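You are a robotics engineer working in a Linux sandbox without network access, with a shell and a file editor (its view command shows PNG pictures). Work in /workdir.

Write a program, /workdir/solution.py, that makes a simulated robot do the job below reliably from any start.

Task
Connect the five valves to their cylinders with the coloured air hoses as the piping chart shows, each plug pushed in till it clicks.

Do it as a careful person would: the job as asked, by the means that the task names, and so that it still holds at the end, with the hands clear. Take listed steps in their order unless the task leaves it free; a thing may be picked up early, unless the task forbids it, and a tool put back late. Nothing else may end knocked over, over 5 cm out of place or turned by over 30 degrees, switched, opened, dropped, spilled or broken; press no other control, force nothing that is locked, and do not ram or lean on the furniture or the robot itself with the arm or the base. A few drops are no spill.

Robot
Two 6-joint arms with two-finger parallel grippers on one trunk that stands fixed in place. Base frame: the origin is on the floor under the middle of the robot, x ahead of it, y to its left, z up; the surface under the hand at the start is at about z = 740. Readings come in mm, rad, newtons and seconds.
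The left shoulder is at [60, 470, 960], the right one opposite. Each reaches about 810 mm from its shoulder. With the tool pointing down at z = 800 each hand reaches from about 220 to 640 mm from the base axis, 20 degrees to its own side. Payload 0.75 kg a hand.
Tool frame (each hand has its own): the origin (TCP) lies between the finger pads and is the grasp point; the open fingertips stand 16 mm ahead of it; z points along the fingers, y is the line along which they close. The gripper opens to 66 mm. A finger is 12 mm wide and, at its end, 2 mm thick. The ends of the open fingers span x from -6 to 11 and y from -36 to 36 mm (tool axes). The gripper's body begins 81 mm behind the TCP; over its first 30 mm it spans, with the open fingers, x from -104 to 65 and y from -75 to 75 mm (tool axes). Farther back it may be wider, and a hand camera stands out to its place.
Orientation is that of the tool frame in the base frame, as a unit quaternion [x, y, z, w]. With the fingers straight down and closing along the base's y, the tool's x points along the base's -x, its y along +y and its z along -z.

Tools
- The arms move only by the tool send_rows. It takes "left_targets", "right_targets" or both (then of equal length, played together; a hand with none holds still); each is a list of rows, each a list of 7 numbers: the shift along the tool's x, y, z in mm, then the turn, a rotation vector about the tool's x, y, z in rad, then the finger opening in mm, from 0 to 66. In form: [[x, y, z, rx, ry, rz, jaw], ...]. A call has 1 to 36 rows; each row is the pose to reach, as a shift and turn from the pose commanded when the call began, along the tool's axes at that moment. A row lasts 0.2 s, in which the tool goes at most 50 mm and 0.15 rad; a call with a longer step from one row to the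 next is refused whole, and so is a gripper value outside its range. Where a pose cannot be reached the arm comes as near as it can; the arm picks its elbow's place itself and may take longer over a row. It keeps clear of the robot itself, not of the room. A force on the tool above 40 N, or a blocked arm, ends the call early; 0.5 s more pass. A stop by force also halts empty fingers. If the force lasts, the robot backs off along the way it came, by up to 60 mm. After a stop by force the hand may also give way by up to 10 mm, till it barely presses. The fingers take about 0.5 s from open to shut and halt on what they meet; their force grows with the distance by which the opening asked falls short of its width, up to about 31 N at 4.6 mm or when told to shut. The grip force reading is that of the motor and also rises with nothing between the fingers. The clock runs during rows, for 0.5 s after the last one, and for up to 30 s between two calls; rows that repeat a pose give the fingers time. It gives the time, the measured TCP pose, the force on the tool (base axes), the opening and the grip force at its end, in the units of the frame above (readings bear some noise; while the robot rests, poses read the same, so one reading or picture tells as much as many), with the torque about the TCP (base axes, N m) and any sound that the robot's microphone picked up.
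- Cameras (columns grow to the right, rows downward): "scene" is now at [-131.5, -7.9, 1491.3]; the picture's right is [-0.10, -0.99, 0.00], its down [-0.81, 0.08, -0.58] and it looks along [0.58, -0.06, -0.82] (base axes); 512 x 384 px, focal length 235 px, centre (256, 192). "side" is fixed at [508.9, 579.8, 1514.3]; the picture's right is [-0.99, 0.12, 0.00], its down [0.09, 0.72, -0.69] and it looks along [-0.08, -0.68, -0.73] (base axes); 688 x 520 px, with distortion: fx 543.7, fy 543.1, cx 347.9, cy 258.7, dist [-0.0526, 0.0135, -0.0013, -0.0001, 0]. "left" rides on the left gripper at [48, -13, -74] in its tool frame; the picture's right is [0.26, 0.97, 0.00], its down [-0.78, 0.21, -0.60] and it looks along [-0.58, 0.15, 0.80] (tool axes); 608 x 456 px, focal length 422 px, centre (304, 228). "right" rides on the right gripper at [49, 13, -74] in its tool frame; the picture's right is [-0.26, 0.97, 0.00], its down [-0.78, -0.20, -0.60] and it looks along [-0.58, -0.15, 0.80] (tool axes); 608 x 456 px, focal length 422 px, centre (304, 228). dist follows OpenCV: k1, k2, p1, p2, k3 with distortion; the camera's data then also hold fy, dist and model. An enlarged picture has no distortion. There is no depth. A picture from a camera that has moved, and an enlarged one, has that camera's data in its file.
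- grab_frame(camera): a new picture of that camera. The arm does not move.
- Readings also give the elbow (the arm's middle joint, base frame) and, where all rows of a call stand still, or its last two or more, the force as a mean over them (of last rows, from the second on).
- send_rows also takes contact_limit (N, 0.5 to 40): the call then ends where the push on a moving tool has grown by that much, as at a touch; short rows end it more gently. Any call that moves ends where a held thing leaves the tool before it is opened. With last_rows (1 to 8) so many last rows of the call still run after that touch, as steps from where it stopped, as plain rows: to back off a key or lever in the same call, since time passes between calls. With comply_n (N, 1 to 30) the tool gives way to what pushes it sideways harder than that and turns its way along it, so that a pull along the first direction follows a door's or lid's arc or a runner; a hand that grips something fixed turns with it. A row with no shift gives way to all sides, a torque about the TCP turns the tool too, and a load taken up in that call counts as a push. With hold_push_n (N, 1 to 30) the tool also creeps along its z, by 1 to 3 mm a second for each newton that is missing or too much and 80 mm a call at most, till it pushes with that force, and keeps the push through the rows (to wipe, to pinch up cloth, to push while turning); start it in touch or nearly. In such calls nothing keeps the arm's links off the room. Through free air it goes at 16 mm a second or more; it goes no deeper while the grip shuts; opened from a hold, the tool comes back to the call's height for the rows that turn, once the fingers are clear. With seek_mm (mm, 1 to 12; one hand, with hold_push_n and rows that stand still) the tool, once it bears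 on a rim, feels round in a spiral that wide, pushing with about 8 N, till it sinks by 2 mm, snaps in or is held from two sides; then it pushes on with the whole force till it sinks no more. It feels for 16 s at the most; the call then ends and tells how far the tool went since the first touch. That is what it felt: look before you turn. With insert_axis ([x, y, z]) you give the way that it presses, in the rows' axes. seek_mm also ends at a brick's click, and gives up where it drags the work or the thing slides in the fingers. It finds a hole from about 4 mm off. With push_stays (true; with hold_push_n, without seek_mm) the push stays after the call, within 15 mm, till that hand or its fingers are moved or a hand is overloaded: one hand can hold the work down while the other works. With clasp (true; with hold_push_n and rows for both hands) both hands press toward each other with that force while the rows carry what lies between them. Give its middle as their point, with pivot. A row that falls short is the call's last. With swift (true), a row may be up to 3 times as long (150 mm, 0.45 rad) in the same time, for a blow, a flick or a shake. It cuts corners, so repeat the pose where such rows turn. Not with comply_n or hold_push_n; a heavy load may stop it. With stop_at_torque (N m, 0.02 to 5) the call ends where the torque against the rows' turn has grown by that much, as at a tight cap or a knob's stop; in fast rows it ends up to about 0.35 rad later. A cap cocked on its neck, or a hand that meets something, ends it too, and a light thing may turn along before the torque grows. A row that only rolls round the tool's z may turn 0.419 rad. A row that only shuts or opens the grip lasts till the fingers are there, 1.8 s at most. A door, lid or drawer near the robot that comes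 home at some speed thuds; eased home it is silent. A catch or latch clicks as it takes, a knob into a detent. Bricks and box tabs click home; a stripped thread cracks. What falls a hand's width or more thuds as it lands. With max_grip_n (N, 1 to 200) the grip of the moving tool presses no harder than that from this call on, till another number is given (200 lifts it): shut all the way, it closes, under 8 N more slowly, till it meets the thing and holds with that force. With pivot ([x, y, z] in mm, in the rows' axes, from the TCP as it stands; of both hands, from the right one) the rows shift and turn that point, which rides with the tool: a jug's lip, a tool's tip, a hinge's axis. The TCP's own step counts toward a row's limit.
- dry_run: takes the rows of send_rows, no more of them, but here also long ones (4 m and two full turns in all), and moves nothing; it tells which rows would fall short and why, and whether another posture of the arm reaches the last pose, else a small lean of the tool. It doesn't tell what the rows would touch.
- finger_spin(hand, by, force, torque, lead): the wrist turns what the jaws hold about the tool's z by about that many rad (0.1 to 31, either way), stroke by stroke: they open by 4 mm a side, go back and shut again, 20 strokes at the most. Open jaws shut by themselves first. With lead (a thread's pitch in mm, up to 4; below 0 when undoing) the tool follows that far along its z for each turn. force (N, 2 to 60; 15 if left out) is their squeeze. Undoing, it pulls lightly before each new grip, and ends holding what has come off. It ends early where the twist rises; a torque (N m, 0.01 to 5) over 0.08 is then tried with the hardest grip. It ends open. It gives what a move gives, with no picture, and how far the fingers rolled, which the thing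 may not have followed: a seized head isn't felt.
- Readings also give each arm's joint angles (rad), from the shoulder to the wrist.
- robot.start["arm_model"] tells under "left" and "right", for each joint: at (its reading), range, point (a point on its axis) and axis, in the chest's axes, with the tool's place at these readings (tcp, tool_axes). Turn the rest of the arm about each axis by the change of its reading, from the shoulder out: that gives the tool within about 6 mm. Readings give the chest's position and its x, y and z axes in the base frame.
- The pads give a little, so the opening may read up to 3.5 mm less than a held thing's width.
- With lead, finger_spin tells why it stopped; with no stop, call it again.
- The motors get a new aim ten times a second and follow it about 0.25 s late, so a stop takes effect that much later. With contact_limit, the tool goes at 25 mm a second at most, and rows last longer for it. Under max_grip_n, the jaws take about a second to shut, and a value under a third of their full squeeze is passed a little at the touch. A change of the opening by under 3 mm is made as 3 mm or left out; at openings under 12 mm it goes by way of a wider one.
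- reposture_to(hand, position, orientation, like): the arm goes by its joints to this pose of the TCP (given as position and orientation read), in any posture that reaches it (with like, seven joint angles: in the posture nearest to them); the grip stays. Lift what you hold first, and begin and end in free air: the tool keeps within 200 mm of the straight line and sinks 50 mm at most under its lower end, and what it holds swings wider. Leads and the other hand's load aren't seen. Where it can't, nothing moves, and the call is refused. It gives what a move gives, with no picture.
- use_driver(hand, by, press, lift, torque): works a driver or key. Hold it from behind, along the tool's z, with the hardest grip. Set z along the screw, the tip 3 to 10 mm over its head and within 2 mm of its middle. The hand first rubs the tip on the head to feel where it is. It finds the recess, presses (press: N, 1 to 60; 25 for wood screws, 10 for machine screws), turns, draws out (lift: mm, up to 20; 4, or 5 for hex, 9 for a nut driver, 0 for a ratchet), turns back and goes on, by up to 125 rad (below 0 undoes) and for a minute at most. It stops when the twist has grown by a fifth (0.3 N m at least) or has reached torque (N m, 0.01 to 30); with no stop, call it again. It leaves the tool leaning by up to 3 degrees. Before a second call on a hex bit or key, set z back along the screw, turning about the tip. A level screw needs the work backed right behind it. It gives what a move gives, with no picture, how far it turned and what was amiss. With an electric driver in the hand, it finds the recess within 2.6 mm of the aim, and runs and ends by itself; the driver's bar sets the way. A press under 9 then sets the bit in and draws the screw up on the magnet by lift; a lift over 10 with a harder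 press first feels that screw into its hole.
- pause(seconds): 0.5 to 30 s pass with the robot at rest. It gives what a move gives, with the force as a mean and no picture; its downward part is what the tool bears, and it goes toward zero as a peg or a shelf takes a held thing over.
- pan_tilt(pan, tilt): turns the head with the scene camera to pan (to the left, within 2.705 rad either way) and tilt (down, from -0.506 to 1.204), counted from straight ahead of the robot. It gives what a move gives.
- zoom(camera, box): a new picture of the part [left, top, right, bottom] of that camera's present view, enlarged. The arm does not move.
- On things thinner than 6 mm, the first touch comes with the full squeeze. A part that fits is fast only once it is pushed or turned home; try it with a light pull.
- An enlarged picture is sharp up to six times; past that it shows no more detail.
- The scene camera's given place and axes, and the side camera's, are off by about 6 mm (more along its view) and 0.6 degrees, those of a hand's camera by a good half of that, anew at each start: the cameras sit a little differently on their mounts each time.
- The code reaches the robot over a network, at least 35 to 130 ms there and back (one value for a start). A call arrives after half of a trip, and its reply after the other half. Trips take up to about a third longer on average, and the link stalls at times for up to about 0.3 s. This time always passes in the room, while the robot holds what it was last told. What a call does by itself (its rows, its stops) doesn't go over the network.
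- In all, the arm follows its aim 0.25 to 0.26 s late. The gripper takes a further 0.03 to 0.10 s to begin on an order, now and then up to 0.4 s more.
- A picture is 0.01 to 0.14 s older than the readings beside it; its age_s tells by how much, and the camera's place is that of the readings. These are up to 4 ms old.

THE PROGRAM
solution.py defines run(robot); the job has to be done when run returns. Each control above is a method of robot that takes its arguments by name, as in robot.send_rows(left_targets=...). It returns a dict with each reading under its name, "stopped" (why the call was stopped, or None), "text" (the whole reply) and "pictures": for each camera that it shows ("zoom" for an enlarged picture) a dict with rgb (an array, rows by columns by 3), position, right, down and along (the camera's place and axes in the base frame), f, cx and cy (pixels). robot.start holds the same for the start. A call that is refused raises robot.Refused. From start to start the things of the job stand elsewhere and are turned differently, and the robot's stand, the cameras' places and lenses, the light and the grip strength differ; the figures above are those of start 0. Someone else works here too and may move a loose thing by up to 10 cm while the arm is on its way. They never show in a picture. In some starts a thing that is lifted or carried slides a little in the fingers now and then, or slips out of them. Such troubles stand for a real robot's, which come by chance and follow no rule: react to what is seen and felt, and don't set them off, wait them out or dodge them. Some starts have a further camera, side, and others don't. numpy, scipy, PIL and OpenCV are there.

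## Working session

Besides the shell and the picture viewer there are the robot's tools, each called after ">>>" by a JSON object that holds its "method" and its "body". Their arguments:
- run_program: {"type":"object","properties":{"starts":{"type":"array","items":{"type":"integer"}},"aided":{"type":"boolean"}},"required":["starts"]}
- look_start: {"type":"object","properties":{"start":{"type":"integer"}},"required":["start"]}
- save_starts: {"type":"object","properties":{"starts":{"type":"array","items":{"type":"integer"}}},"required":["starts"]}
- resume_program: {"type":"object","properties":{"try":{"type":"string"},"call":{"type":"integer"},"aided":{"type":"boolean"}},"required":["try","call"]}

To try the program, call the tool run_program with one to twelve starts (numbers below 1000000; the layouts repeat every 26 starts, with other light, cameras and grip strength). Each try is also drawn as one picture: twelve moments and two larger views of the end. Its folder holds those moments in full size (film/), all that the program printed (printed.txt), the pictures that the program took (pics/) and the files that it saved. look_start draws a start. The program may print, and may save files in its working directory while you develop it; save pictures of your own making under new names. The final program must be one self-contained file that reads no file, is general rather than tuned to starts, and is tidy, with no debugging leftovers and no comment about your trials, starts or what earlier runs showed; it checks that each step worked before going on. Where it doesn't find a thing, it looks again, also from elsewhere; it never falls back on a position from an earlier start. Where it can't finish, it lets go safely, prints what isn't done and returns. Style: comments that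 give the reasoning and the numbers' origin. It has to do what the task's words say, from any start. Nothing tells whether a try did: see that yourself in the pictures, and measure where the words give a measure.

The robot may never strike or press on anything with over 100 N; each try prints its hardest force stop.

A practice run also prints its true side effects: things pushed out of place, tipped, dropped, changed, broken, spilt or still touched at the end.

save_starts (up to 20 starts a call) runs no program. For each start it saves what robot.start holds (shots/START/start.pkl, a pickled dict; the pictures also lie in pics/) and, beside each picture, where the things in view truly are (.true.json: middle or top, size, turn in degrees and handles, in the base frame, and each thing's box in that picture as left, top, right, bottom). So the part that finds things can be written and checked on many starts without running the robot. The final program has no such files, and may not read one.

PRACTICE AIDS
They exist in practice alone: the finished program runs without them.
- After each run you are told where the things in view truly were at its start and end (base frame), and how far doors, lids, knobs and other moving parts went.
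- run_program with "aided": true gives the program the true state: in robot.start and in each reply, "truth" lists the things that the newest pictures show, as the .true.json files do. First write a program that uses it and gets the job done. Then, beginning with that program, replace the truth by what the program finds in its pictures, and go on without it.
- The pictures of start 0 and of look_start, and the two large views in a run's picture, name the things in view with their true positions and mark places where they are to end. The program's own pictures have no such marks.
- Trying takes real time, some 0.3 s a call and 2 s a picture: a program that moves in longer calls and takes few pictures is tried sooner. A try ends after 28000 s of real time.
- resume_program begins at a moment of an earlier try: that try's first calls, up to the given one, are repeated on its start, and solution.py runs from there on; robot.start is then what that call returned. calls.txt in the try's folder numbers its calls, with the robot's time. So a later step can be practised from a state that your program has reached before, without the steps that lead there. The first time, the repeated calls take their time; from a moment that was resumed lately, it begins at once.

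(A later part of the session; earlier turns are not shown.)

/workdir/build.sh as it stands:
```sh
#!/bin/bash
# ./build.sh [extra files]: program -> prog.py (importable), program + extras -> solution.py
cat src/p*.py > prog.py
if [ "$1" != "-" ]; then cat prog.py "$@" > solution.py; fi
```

```bash
cd /workdir && cat src/p7_job.py
```

```text
# ---------------------------------------------------------------- the job

BENCH_Z = 740.  # the height given for the work surface; the hands' cameras correct it
MOST_PUSH = 20.
MOST_STEPS = 60  # ten plugs take about fifteen steps; the rest is room for bad luck
HEAD_TURNS = ((-.05, .85), (-.15, .7), (.1, .95), (-.3, .8), (.25, .8))  # pan and tilt

# A port to fill, with the ways to serve it: (cost, hand, far). With `far` the hand first lifts the whole
# hose and lays it out afresh, so that its other plug comes to lie there.
Goal = collections.namedtuple('Goal', 'colour port ways')
# A hand takes a hose at `handle`, which is its plug or (`bare`) the hose itself, and either lays that down
# at `place`, perhaps by way of the places `via`, or plugs it in.
Step = collections.namedtuple('Step', 'cost colour port hand grip handle bare place via far',
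                              defaults=(False, None, (), None))


class Job:
    def __init__(self, robot):
        self.robot = Link(robot)
        self.hands = [Hand(self.robot, side) for side in ('left', 'right')]
        self.head_turns = list(HEAD_TURNS)
        self.colours = self.survey = self.whole = self.camera = None
        self.clicked, self.seated = set(), set()  # ports whose plug has clicked, and those where it still sits
        self.history = []  # the steps so far that have not seated a plug
        self.refuges = []  # where the thing in the hand can be laid down after a setback

    # ---- getting to know the place

    @staticmethod
    def parking(hand):
        """High over the arm's own corner of the bench, out of the head camera's way (base frame)."""
        return frame(tool_turn(-hand.sign * 10 * DEG, 10 * DEG), (330, hand.sign * 430, 1000))

    def park(self, hand):
        hand.forget()
        try:
            travel(hand, hand.pose(hand.arm.angles(self.parking(hand))), self.survey)
        except Setback:
            with contextlib.suppress(Setback):
                hand.step_to(shifted(hand.pose(), 90 * Z - 30 * X))
            hand.reposture(self.parking(hand))

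    def bench_views(self):
        corners = list(itertools.product((190, 620), (-560, 440), (BENCH_Z,))) + [(560, 0, BENCH_Z + 150)]
        return zoom_tiles(self.robot, self.whole, np.array(corners))

    def look_round(self):
        """Finds the rack, and reads the chart if that is still to do, with the head turned anew for each try."""
        while self.head_turns:
            pan, tilt = self.head_turns.pop(0)
            self.robot.pan_tilt(pan=pan, tilt=tilt)
            self.whole = grab(self.robot, 'scene')
            views = self.bench_views()
            found = locate_rack(views, BENCH_Z)
            if found is None:
                continue
            rack, self.camera = found
            self.survey = Survey(views, self.camera)
            if self.colours:
                return True
            for hand in self.hands:
                hand.rack = rack
            column = self.whole.pixels(inverse(self.camera)[:3, 3])[0]
            for edges in sheets(self.whole, column)[:4]:
                self.colours = read_chart(zoom(self.robot, 'scene', edges))
                if self.colours:
                    return True
        return False

    def calibrate(self, hand):
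        """Learns the arm's errors from the rack, seen first from afar and then from the sides."""
        s, middle = hand.sign, 150 if hand.sign > 0 else -170
        stands = [(-220, 0, 220, 0, 15), (-200, 0, 130, 0, 28), (-150, 150, 90, -40, 30), (-190, -110, 80, 40, 36),
                  (-260, 60, 170, -15, 25), (-230, -60, 140, 15, 30), (-160, 0, 60, 0, 40)]
        views = [hand.look()]
        for x, y, z, yaw, lean in stands:
            T = frame(tool_turn(s * yaw * DEG, lean * DEG), (x, middle + s * y, z))
            if len(hand.sightings) == 4 or hand.room(T) < .05:
                continue
            try:
                travel(hand, T, self.survey)
            except Setback:
                continue
            view = hand.look()
            if hand.mount is None or len(views) < 4:
                views.append(view)
                if not hand.find_mount(views):
                    continue
            hand.hide_fingers(view)
            sighting = hand.sight_rack(view, middle, (80, 40, 24)[min(len(hand.sightings), 2)])
            if sighting:
                hand.learn(sighting)
            hand.forget()
            view.hidden[:] = 0
        self.park(hand)
        return len(hand.sightings) >= 2

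    # ---- taking a plug and laying it down

    @staticmethod
    def spot(hand, step, expected, doubt):
        """The handle's pose by the hand's camera, or None if it does not show where it is expected."""
        view, T = hand.look(), hand.to_camera()
        hand.hide_fingers(view)
        if step.bare:
            found = find_hose(view, step.colour, T @ expected)
            return None if found is None else inverse(T) @ found
        fit = fit_plug(view, step.colour, T @ level(expected), doubt)
        return inverse(T) @ fit.pose if fit.share > .55 else None

    def take(self, step):
        """Grips a plug or a hose that lies on the bench, and lifts it."""
        hand, grip, handle = step.hand, step.grip, step.handle
        hand.jaw = 40.
        travel(hand, grip.poses(handle)[0], self.survey)
        seen = self.spot(hand, step, handle, spread([7, 6, 3.5], [40, 3, 5]))
        hand.jaw = OPENING
        if seen is None:
            # Another hose may cross the line of sight; from higher up it does not.
            hand.step_to(shifted(grip.poses(handle)[1], 45 * Z))
            seen = self.spot(hand, step, handle, spread([7, 6, 3.5], [40, 5, 7]))
        if seen is None:
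            raise Setback('it is not where it was')
        for _ in range(3):
            handle = seen
            if grip.cost(hand, handle, self.survey, -4) is None:
                raise Setback('it lies awkwardly')
            hand.step_to(grip.poses(handle)[1])
            seen = self.spot(hand, step, handle, spread([3.5, 2.5, 2], [40, 2, 2.5]))
            if seen is None:
                break
            off = numbers(inverse(hand.pose()) @ grip.poses(seen)[1])
            if np.linalg.norm(off[:3]) < 7 and np.linalg.norm(off[3:]) < 5 * DEG:
                handle = seen
                break
        goal = grip.poses(handle)[2]
        # In a rolled grip the lower finger, standing open, meets the bench early.
        floor = shifted(goal, (OPENING - 14) / 2 * abs(np.sin(grip.roll)) * Z)
        hand.step_to(shifted(floor, 13 * Z))
        hand.sink(floor[:3, 3], (7, 2, -1.5))  # the last 1.5 mm make sure that the fingertips are at the bench
        if hand.pose()[2, 3] - goal[2, 3] > 3.5:
            # A fingertip may stand on something beside the plug; nearer the plug it slips down between the two.
            hand.set_jaw(11. if step.bare else 19.)
            hand.sink(goal[:3, 3], (0,))
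            if hand.pose()[2, 3] - goal[2, 3] > 4.5:
                raise Setback('something is in the way of a finger')
        hand.set_jaw(0.)
        self.check_grip(step)
        hand.held, self.refuges = centred(inverse(hand.pose()) @ handle), [handle]
        nipple, survey = apply(handle, 18 * X), self.survey
        if not step.bare and min(survey.near(nipple, set(COLOURS) - {step.colour}),
                                 survey.value(survey.things, nipple[None])[0] - 10) < 20:
            # Whatever lies over the nipple would be lifted with it and catch on the fingers.
            hand.step_to(shifted(hand.pose(), 5 * Z - 28 * level(handle)[:3, 0]))
        hand.step_to(shifted(hand.pose(), 45 * Z))
        self.check_grip(step)

    @staticmethod
    def check_grip(step):
        """The pads give by some 1.5 mm on the 15 mm sleeve. A hose that rests on others sits higher, where they part."""
        least, most = (.6, 7.2) if step.bare else (11.2, 16.2)
        if not least < step.hand.gap < most:
            raise Setback('the fingers shut to %.0f mm' % step.hand.gap)

    def feel(self, hand, view, colour, search):
        """Sees how the plug lies in the fingers; it searches if told to, or if the plug seems to have slid."""
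        hidden, view.hidden = view.hidden, np.zeros_like(view.hidden)
        hand.hide_fingers(view, (-hand.sign,), 2)
        # Against the rack the plug's outline is too unsure to tell its distance any better.
        ray = unit(inverse(hand.mount @ hand.held)[:3, 3])
        flat = np.eye(6) - .8 * np.outer(np.r_[ray, 0, 0, 0], np.r_[ray, 0, 0, 0])
        fit = fit_plug(view, colour, hand.mount @ hand.held, flat @ spread([.3, .15, .3], [1, .5, .25]) @ flat, False)
        if search or fit.share < hand.clarity - .15:
            other = fit_plug(view, colour, hand.mount @ centred(hand.held), spread([3.5, .4, 2.5], [40, 4, .7]))
            if other.share > fit.share + .1 or not hand.clarity:
                fit = other
            hand.clarity = fit.share
        view.hidden = hidden
        if fit.share < .4:
            raise Setback('the plug does not show in the fingers')
        hand.held = inverse(hand.mount) @ fit.pose

    def lay_down(self, step, place, via=()):
        """Lays what the hand holds at a place on the bench."""
        hand, T = step.hand, step.grip.poses(place)[2]
        for stop in via:
            hand.step_to(step.grip.poses(stop)[2], .4)
        if not via:
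            travel(hand, shifted(T, 30 * Z), self.survey, hand.held, .6)
        hand.step_to(shifted(T, 12 * Z))
        hand.sink(T[:3, 3], (6, 2.5))
        self.let_go(step)

    @staticmethod
    def let_go(step):
        step.hand.held = None
        step.hand.set_jaw(55. if step.bare else OPENING)  # a bent hose would stay wedged in a narrow gap
        step.hand.step_to(shifted(step.hand.pose(), 45 * Z - 10 * X))

    def pay_out(self, step):
        """Draws the hose up out of all the others, and lays it on top of them from `far` toward its port.

        So its second plug comes to lie where it is easy to take, and no finished loop can trap it.
        """
        hand = step.hand
        stages = lowering(hand, hand.held, step.port, step.far, self.survey)
        if stages is None:
            raise Setback('the hose cannot be laid out with this grip')
        top, *downward = stages
        for stage in hoisting(hand, hand.held, step.handle, top, self.survey):
            travel(hand, carrying(hand.held, stage), self.survey, hand.held, .5)
        self.robot.pause(seconds=2)  # for the swing to die down
        places = [frame(spin(Z, -hand.sign * turn * DEG), (x, PORT_Y[step.port] + hand.sign * dy, LYING))
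                  for turn in (70, 35) for x in (-150, -190, -120) for dy in (0, -40, 40)]
        self.refuges = sorted(places, key=lambda place: self.crowding(step.colour, place, 10)) + self.refuges
        for stage in downward:
            travel(hand, carrying(hand.held, stage), self.survey, hand.held, .4)

    # ---- plugging it in

    def align(self, hand, colour, port, search=False, wide=0):
        """Places both the plug and the port by one picture."""
        view = hand.look()
        self.feel(hand, view, colour, search)
        hand.hide_fingers(view)
        view.hide(apply(hand.mount @ hand.held, PLUG_HULL), 3)
        for other in self.seated:
            view.hide(apply(hand.to_camera() @ seat(other), PLUG_HULL), 5)
        return hand.sight_rack(view, PORT_Y[port], wide)

    @staticmethod
    def tip(hand, port):
        return apply(hand.pose() @ hand.held, TIP * X) - PORT_Y[port] * Y

    def approach(self, hand, colour, port, aim):
        """Brings the tip up to the port's face at the point `aim` (y, z), without a joint reversing.

        Gives the aim's lead and where the tip touches, or None if the plug has turned in the fingers.
        """
        for x in (-34, -25, -18, -12, -7.5, -4, -1.5, 1):
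            tip = self.tip(hand, port)
            step = x - tip[0]
            if step > .7:
                hand.glide(np.r_[step, np.clip(.8 * (aim - tip[1:]), -.45 * step, .45 * step)])
            if x in (-18, -7.5):
                before = hand.held[:3, 0]
                self.align(hand, colour, port)
                if hand.held[:3, 0] @ before < np.cos(2.5 * DEG):
                    return None
            if x == -1.5:
                lead, touch = hand.aim - hand.q, self.tip(hand, port)[1:]
        return lead, touch

    def push(self, hand, port, roll, lead, patience):
        """Pushes along the port's axis, harder whenever the plug stalls, until it clicks.

        A tip that has not sunk in at `patience` newtons has missed the bore.
        """
        mouth, force, clicks = PORT_Y[port] * Y, 2., self.robot.clicks
        goal = self.tip(hand, port)
        for _ in range(20):
            before = self.tip(hand, port)
            # At its mouth the bore centres the tip, and from there the push keeps its line.
            goal = np.r_[before[0] + 1.2, (before if before[0] < 2.5 else goal)[1:]]
            hand.press(offering(hand.held, mouth + goal, roll), lead, force * X, mouth)
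            depth = self.tip(hand, port)[0]
            if self.robot.clicks > clicks:
                return
            if depth - before[0] < 1.2:
                if force >= MOST_PUSH or (force >= patience and depth < 2):
                    return
                force += 3

    def insert(self, hand, colour, port, roll):
        """Offers the held plug to the port until it clicks, aiming a little differently after each miss."""
        mouth, misses, clicks = PORT_Y[port] * Y, [], self.robot.clicks
        offer = lambda *point: offering(hand.held, mouth + point, roll)
        travel(hand, offer(-62, 0, 2), self.survey, hand.held, .6)
        sighting = self.align(hand, colour, port)
        if sighting is None:
            hand.step_to(offer(-70, 0, 20))
            sighting = self.align(hand, colour, port, wide=24)
        if sighting is None:
            raise Setback('the port does not show')
        for attempt in range(7):
            roll = self.check_hold(hand, colour, port)
            hand.step_to(offer(-45, 0, 0))
            arrival = self.approach(hand, colour, port, next_try(misses))
            if arrival:
                with contextlib.suppress(Setback):
                    self.push(hand, port, roll, arrival[0], 5 + 6 * (attempt % 3 == 2))
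                with contextlib.suppress(Setback):
                    hand.relax()
                if self.robot.clicks > clicks:
                    return sighting
                if self.tip(hand, port)[0] < 5.5:
                    misses.append(arrival[1])
                for back in (4, 10):
                    hand.step_to(shifted(hand.pose(), -back * X))
            hand.step_to(offer(-62, 0, 2))
            self.align(hand, colour, port, True)
        raise Setback('the plug does not go in')

    def check_hold(self, hand, colour, port):
        """The roll for pushing the plug home as it is held now.
< truncated lines 308-350 >
...nes[colour]
        lines = [line, line[::-1]] if len(line) > 12 else []
        for port in self.seated.intersection(self.ports(colour)):
            lines = sorted(lines, key=lambda line: -np.linalg.norm(line[0] - PORT_Y[port] * Y))[:1]
        plugs = [None] * len(lines)
        for plug in self.survey.plugs[colour][::-1] if lines else []:
            plugs[np.argmin([np.linalg.norm(line[0] - plug[:3, 3]) for line in lines])] = plug
        return list(zip(plugs, lines))

    def crowding(self, colour, plug, margin=0.):
        """From 0 to 1 as other hoses come from just outside the open fingers to touching the sleeve.

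        A connected hose may hang in the air, where the head camera misplaces it by some 8 mm.
        """
        room = min(self.survey.finger_room(plug, [c]) - 8 * (not self.empty_ports(c)) for c in COLOURS if c != colour)
        return np.clip((21 + margin - room) / (9 + margin), 0, 1)

    def low_ways(self, port):
        """The ways to a port with the hose trailing on the bench. Far from its shoulder an arm's weak waist yields."""
        rolls = [(port_roll(hand, PLAIN_HOLD, port), hand) for hand in self.hands]
        lever = lambda hand: abs(apply(hand.rack, PORT_Y[port] * Y)[1] - hand.arm.points[1, 1])
        return [(roll[0] + max(0, lever(hand) - 450) / 1.5, hand, None) for roll, hand in rolls if roll]

    def high_ways(self, colour, port, other):
        """The ways to a port that lay the hose out afresh, each with the best place for the other port's plug."""
        ways, second = [], Goal(colour, other, self.low_ways(other))
        # A hand lays the hose to its own side. Were the other port not there too, the hose would have to cross itself.
        for cost, hand, _ in (way for way in self.low_ways(port) if way[1].sign * (port - other) > 0):
            places = []
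            for awkward, x, out in FAR_PLACES:
                far = np.array([x, PORT_Y[port] + hand.sign * out, LYING])
                plug = frame(spin(Z, hand.sign * 80 * DEG), far - 15 * X)  # it slides a little as it lands
                onward, free = self.direct(second, plug, 8), self.survey.value(self.survey.foreign, far[None])[0]
                if onward and lowering(hand, PLAIN_HOLD, port, far, self.survey):
                    places.append((onward.cost + awkward + max(0, 85 - free) + 40 * self.crowding(colour, plug, 35), far))
            ways += [(cost + c / 2, hand, far) for c, far in sorted(places, key=lambda place: place[0])[:1]]
        return ways

    def direct(self, goal, plug, spare=0.):
        """The step that takes a plug straight to its port, or None."""
        steps = []
        for cost, hand, far in goal.ways:
            grip = best_grip(PLUGGING_GRIPS, hand, plug, self.survey, spare)
            if grip:
                if far is not None:  # from the other side a hose is not drawn out first, but torn up under any loops
                    cost += max(0, 100 - hand.sign * plug[1, 3]) * (.7 if self.survey.over[goal.colour] else .2)
                steps.append(Step(cost + grip[0], goal.colour, goal.port, hand, grip[1], plug, far=far))
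        return cheapest(steps)

    def moving(self, goal, handle, ahead=0.):
        """The step that lays a plug where it can be gripped for its port, or None.

        The handle is the plug itself, or a place on the hose with the plug so many mm ahead of it.
        """
        colour, port, ways = goal
        grips = [(grip.cost(hand, handle, self.survey), hand, grip) for hand in self.hands
                 for grip in (HOSE_GRIPS if ahead else MOVING_GRIPS)]
        grips = sorted((g for g in grips if g[0] is not None), key=lambda g: g[0])[:8]
        # From a seated plug the hose runs straight for some 85 mm before it bends.
        anchors = [(-90, PORT_Y[p], LYING) for p in self.ports(colour) if p in self.seated]
        reach, end = .88 * (HOSE_LENGTH - 85 - ahead), apply(handle, ahead * X)
        least_way = min(35 + 20 * sum(step.port == port for step in self.history), 100)
        places, turns = [], range(-25, 26, 25) if ahead else range(-150, 151, 25)
        for x, dy, turn in itertools.product(range(-115, -221, -26), range(-240, 241, 40), turns if grips else []):
            place = plug = frame(spin(Z, heading(handle) + turn * DEG), (x, handle[1, 3] + dy, LYING))
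            shift = place[:3, 3] - handle[:3, 3]
            onward = shift @ handle[:3, 0]
            if ahead:  # what is ahead of the fingers is pushed, or else trails after them
                way = unit(end + max(0, onward) * handle[:3, 0] - place[:3, 3])
                plug = frame(spin(Z, np.arctan2(way[1], way[0])), place[:3, 3] + ahead * way)
            if (np.linalg.norm(shift) > least_way and abs(heading(plug)) < 115 * DEG
                    and self.survey.value(self.survey.foreign, plug[None, :3, 3]) > 60
                    and all(.45 * reach < np.linalg.norm(place[:3, 3] - anchor) < reach for anchor in anchors)):
                # Turning is dear, since the hose springs most of the way back; and pushed, it buckles.
                cost = np.linalg.norm(shift) / 4 + abs(turn) + max(0, -onward) / 4
                places.append((cost + 100 * self.crowding(colour, plug, 12), place, plug))
        easiest = min(way[0] for way in ways)
        for cost, place, plug in sorted(places, key=lambda p: p[0])[:120]:
            then = self.direct(goal, plug, 8)
            if then and then.cost < easiest + 40:
                for grip_cost, hand, grip in grips:
                    if grip.cost(hand, place, self.survey) is not None:
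                        return Step(then.cost + 40 + cost / 2 + grip_cost, colour, port, hand, grip, handle, ahead > 0, place)
        return None

    def bare_handles(self, colour, line, indices):
        """Places at which a hand can grip a hose itself, as (cost, index in its line, handle)."""
        for i in indices:
            way = line[i - 3] - line[i + 3]
            handle = frame(spin(Z, np.arctan2(way[1], way[0])), line[i]) @ frame(p=-GRIP * X)
            if any(best_grip(HOSE_GRIPS, hand, handle, self.survey) for hand in self.hands):
                # Near the rack a hose may hang in the air, where the head camera misplaces it.
                yield (150 * self.crowding(colour, handle, 5) + max(0, line[i, 0] + 60)
                       + self.repeats(colour, handle, True)), i, handle

    def tugging(self, goal, line):
        """The step that frees a plug by its hose: from under others, off the rack or up over the bench's edge."""
        hidden = np.clip(HOSE_LENGTH - 5 * len(line), 0, 180)
        handles = self.bare_handles(goal.colour, line, range(10, min(len(line) - 25, 50), 3))
        for cost, i, handle in sorted(handles, key=lambda h: h[0] + h[1])[:4]:
            step = self.moving(goal, handle, 5 * i + hidden)
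            if step:
                return step._replace(cost=step.cost + cost + i + 40)
        return None

    def swinging(self, goal, line):
        """The step that lays a half connected hose out toward its empty port, wherever its plug is now."""
        steps = []
        for anchor in self.seated.intersection(self.ports(goal.colour)):
            indices = range(max(4, len(line) - 66), len(line) - 36, 2)  # 180 to 330 mm from the port
            for cost, i, handle in self.bare_handles(goal.colour, line, indices):
                along = 5 * (len(line) - 1 - i) + np.linalg.norm(line[-1, :2] - (0, PORT_Y[anchor]))
                *via, place = quarter_turn(handle, anchor, np.sign(anchor - goal.port), along)
                cost += 170 + abs(along - 270) / 2 + 3 * max(0, 20 - self.survey.value(self.survey.foreign, line[[i]])[0])
                for hand, grip in itertools.product(self.hands, HOSE_GRIPS):
                    costs = [grip.cost(hand, stop, self.survey) for stop in (handle, *via[:3], place)]
                    if None not in costs:
                        steps.append(Step(cost + max(costs), *goal[:2], hand, grip, handle, True, place, via))
        return cheapest(steps)

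    def repeats(self, colour, handle, moves):
        """What it costs to grip a hose where a step of the same kind has gripped it before."""
        return sum(80 for step in self.history if step.colour == colour and (step.place is not None) == moves
                   and np.linalg.norm(step.handle[:3, 3] - handle[:3, 3]) < 25)

    def step_for(self, goal, ends, extra=0.):
        """The cheapest way to bring one of some ends to a port; roundabout ones are worked out only if they can win."""
        if not goal.ways:
            return None
        plugs, steps = [plug for plug, _ in ends if plug is not None], []
        for way, least, weight in ((self.direct, 0, 130), (self.moving, 40, 70)):
            for plug in plugs:
                burden = weight * self.crowding(goal.colour, plug) + self.repeats(goal.colour, plug, least > 0)
                if not any(step.cost < least + burden for step in steps) and (step := way(goal, plug)):
                    steps.append(step._replace(cost=step.cost + burden))
        if not any(step.cost < 110 for step in steps):
            steps += [way(goal, line) for _, line in ends for way in (self.tugging, self.swinging)]
        step = cheapest(steps)
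        extra += 50 * max(0, sum(earlier.port == goal.port for earlier in self.history) - 2)
        return step and step._replace(cost=step.cost + extra)

    def first_step(self, colour):
        """The step that begins a loose hose.

        If no hand can lift it, it is drawn along the bench: each end to the port on its own side, or it would kink.
        """
        ports, ends = self.empty_ports(colour), self.loose_ends(colour)
        steps = [self.step_for(Goal(colour, port, self.high_ways(colour, port, other)), ends)
                 for port, other in (ports, ports[::-1])]
        if len(ends) == 2 and not any(step and step.cost < 220 for step in steps):
            ends.sort(key=lambda end: -end[1][0, 1])
            for port, end, side in zip(ports, ends, (1, -1)):
                # A hose whose other end lies straight before the port springs out over the bench's edge.
                risk = max(0, 300 - side * (PORT_Y[port] - end[1][-1, 1]))
                steps.append(self.step_for(Goal(colour, port, self.low_ways(port)), [end], 220 + risk))
        return cheapest(steps)

    def next_step(self):
        """The next step: a hose that is begun is finished, or else the easiest one is begun.

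        The one nearest the rack comes first, since the others' loops would cover it, and close to the rack
        their plugs would shut it in for good. A hose waits for a loose one on top of it, which it would take along.
        """
        loose, steps = {colour for colour in COLOURS if len(self.empty_ports(colour)) == 2}, []
        for colour in filter(self.empty_ports, COLOURS):
            if colour not in loose:
                port, = self.empty_ports(colour)
                steps.append(self.step_for(Goal(colour, port, self.low_ways(port)), self.loose_ends(colour), -200))
            elif step := self.first_step(colour):
                depth = -self.survey.lines[colour][:, 0].mean()
                covered = step.place is None and bool(self.survey.over[colour] & loose)
                begun = any(earlier.colour == colour for earlier in self.history[-1:])
                steps.append(step._replace(cost=step.cost + depth - 5 * max(0, 80 - depth) + 200 * covered - 120 * begun))
        return cheapest(steps)

    # ---- doing it

    def recover(self, step):
        """After a setback: takes the force off, and lays down what the hand holds."""
        hand = step.hand
        with contextlib.suppress(Setback):
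            hand.relax()
        if hand.held is not None and hand.gap > .6:
            if np.linalg.norm(self.tip(hand, step.port)) < 90:
                with contextlib.suppress(Setback):
                    hand.step_to(shifted(hand.pose(), -20 * X))
            for place in [p for p in self.refuges if step.grip.cost(hand, p, self.survey, -4) is not None][:2]:
                with contextlib.suppress(Setback):
                    return self.lay_down(step, place)
        with contextlib.suppress(Setback):
            self.let_go(step)

    def carry_out(self, step):
        try:
            self.take(step)
            if step.place is None:
                self.plug_in(step)
            else:
                self.lay_down(step, step.place, step.via)
        except (Setback, np.linalg.LinAlgError) as setback:
            print('Setback with the %s hose for %s: %s' % (step.colour, PORTS[step.port], setback))
            self.recover(step)
        if step.port not in self.seated:
            self.history.append(step)
        self.park(step.hand)

    def check_ports(self):
        """Looks at the bench afresh. A port counts as empty again if it looks so and its hose bears that out."""
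        survey = self.survey = Survey(self.bench_views(), self.camera)
        self.seated = set(self.clicked)
        for port in self.clicked:
            colour = self.colours[port]
            astray = (len(survey.plugs[colour]) > len(set(self.ports(colour)) - self.clicked)
                      or survey.near(np.array([-10, PORT_Y[port], LYING]), [colour]) > 30)
            if astray and not survey.shows_plug(port, colour):
                self.seated.remove(port)

    def work(self):
        for hand in self.hands:
            hand.reposture(self.parking(hand))
        if not self.look_round():
            raise Setback('the rack or the chart cannot be made out')
        for hand in self.hands:
            if not self.calibrate(hand):
                raise Setback('the %s hand does not see the rack' % hand.side)
        for _ in range(MOST_STEPS):
            self.check_ports()
            if len(self.seated) == len(PORTS):
                return
            step = self.next_step()
            if step:
                self.carry_out(step)
            elif not self.look_round():
                raise Setback('no loose plug can be seen or reached')
        self.check_ports()


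def cheapest(steps):
    return min(filter(None, steps), key=lambda step: step.cost, default=None)


def next_try(misses):
    """The likeliest place of the bore (y, z), given where the tip has met the face."""
    places = np.mgrid[-4:4.1:.25, -4:4.1:.25].reshape(2, -1).T
    odds = (1 + (places ** 2).sum(1) / 1.5) ** -2
    for miss in misses:
        odds *= 1 - .85 * np.exp(-(((places - miss) ** 2).sum(1) / .9) ** 2)
    return places[cv2.GaussianBlur(odds.reshape(33, 33), (0, 0), 2).argmax()]


def run(robot):
    job = Job(robot)
    try:
        job.work()
    except Setback as setback:
        print('Stopped: %s' % setback)
    empty = [name for port, name in enumerate(PORTS) if port not in job.seated]
    print('Not connected: ' + ', '.join(empty) if empty else 'All ten plugs have clicked into their ports.')
```

```bash
cd /workdir && ./build.sh src/dev.py && python3 -c "import solution" && sed -n 300,355p src/p7_job.py
```

```text
                for back in (4, 10):
                    hand.step_to(shifted(hand.pose(), -back * X))
            hand.step_to(offer(-62, 0, 2))
            self.align(hand, colour, port, True)
        raise Setback('the plug does not go in')

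    def check_hold(self, hand, colour, port):
        """The roll for pushing the plug home as it is held now.

        A plug that shows badly, or sits at the very fingertips, is better taken anew than pushed.
        Black shows less against the fingers, and each earlier step for the port lowers the demand.
        """
        excuse = .03 * sum(step.port == port for step in self.history) + .13 * (colour == 'black')
        if hand.clarity < .56 - excuse or apply(hand.held, GRIP * X) @ (np.sin(LEAN), 0, np.cos(LEAN)) > 16.5:
            raise Setback('the plug sits badly in the fingers')
        way = port_roll(hand, hand.held, port)
        if way is None:
            raise Setback('the port is out of reach with this grip')
        return way[1]

    def plug_in(self, step):
        hand, colour, port, clicks = step.hand, step.colour, step.port, self.robot.clicks
        hand.clarity = 0
        self.feel(hand, hand.look(), colour, True)
        roll = self.check_hold(hand, colour, port)
        if step.far is not None:
            self.pay_out(step)
        try:
            sighting = self.insert(hand, colour, port, roll)
        finally:
            if self.robot.clicks > clicks:
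                self.clicked.add(port)
                self.seated.add(port)
                hand.held = None
        hand.set_jaw(OPENING - 3)
        T = hand.pose()
        hand.step_to(shifted(T, -14 * X + 14 * T[:3, :3] @ [-np.sin(LEAN), 0, -np.cos(LEAN)]))
        hand.step_to(shifted(T, -55 * X + 55 * Z))
        hand.learn(sighting)

    # ---- choosing what to do

    def ports(self, colour):
        return [port for port, c in enumerate(self.colours) if c == colour]

    def empty_ports(self, colour):
        return [port for port in self.ports(colour) if port not in self.seated]

    def loose_ends(self, colour):
        """For each loose end of a hose: its plug (None if that does not show) and the hose's line from there."""
        line = self.survey.lines[colour]
        lines = [line, line[::-1]] if len(line) > 12 else []
        for port in self.seated.intersection(self.ports(colour)):
            lines = sorted(lines, key=lambda line: -np.linalg.norm(line[0] - PORT_Y[port] * Y))[:1]
        plugs = [None] * len(lines)
        for plug in self.survey.plugs[colour][::-1] if lines else []:
```

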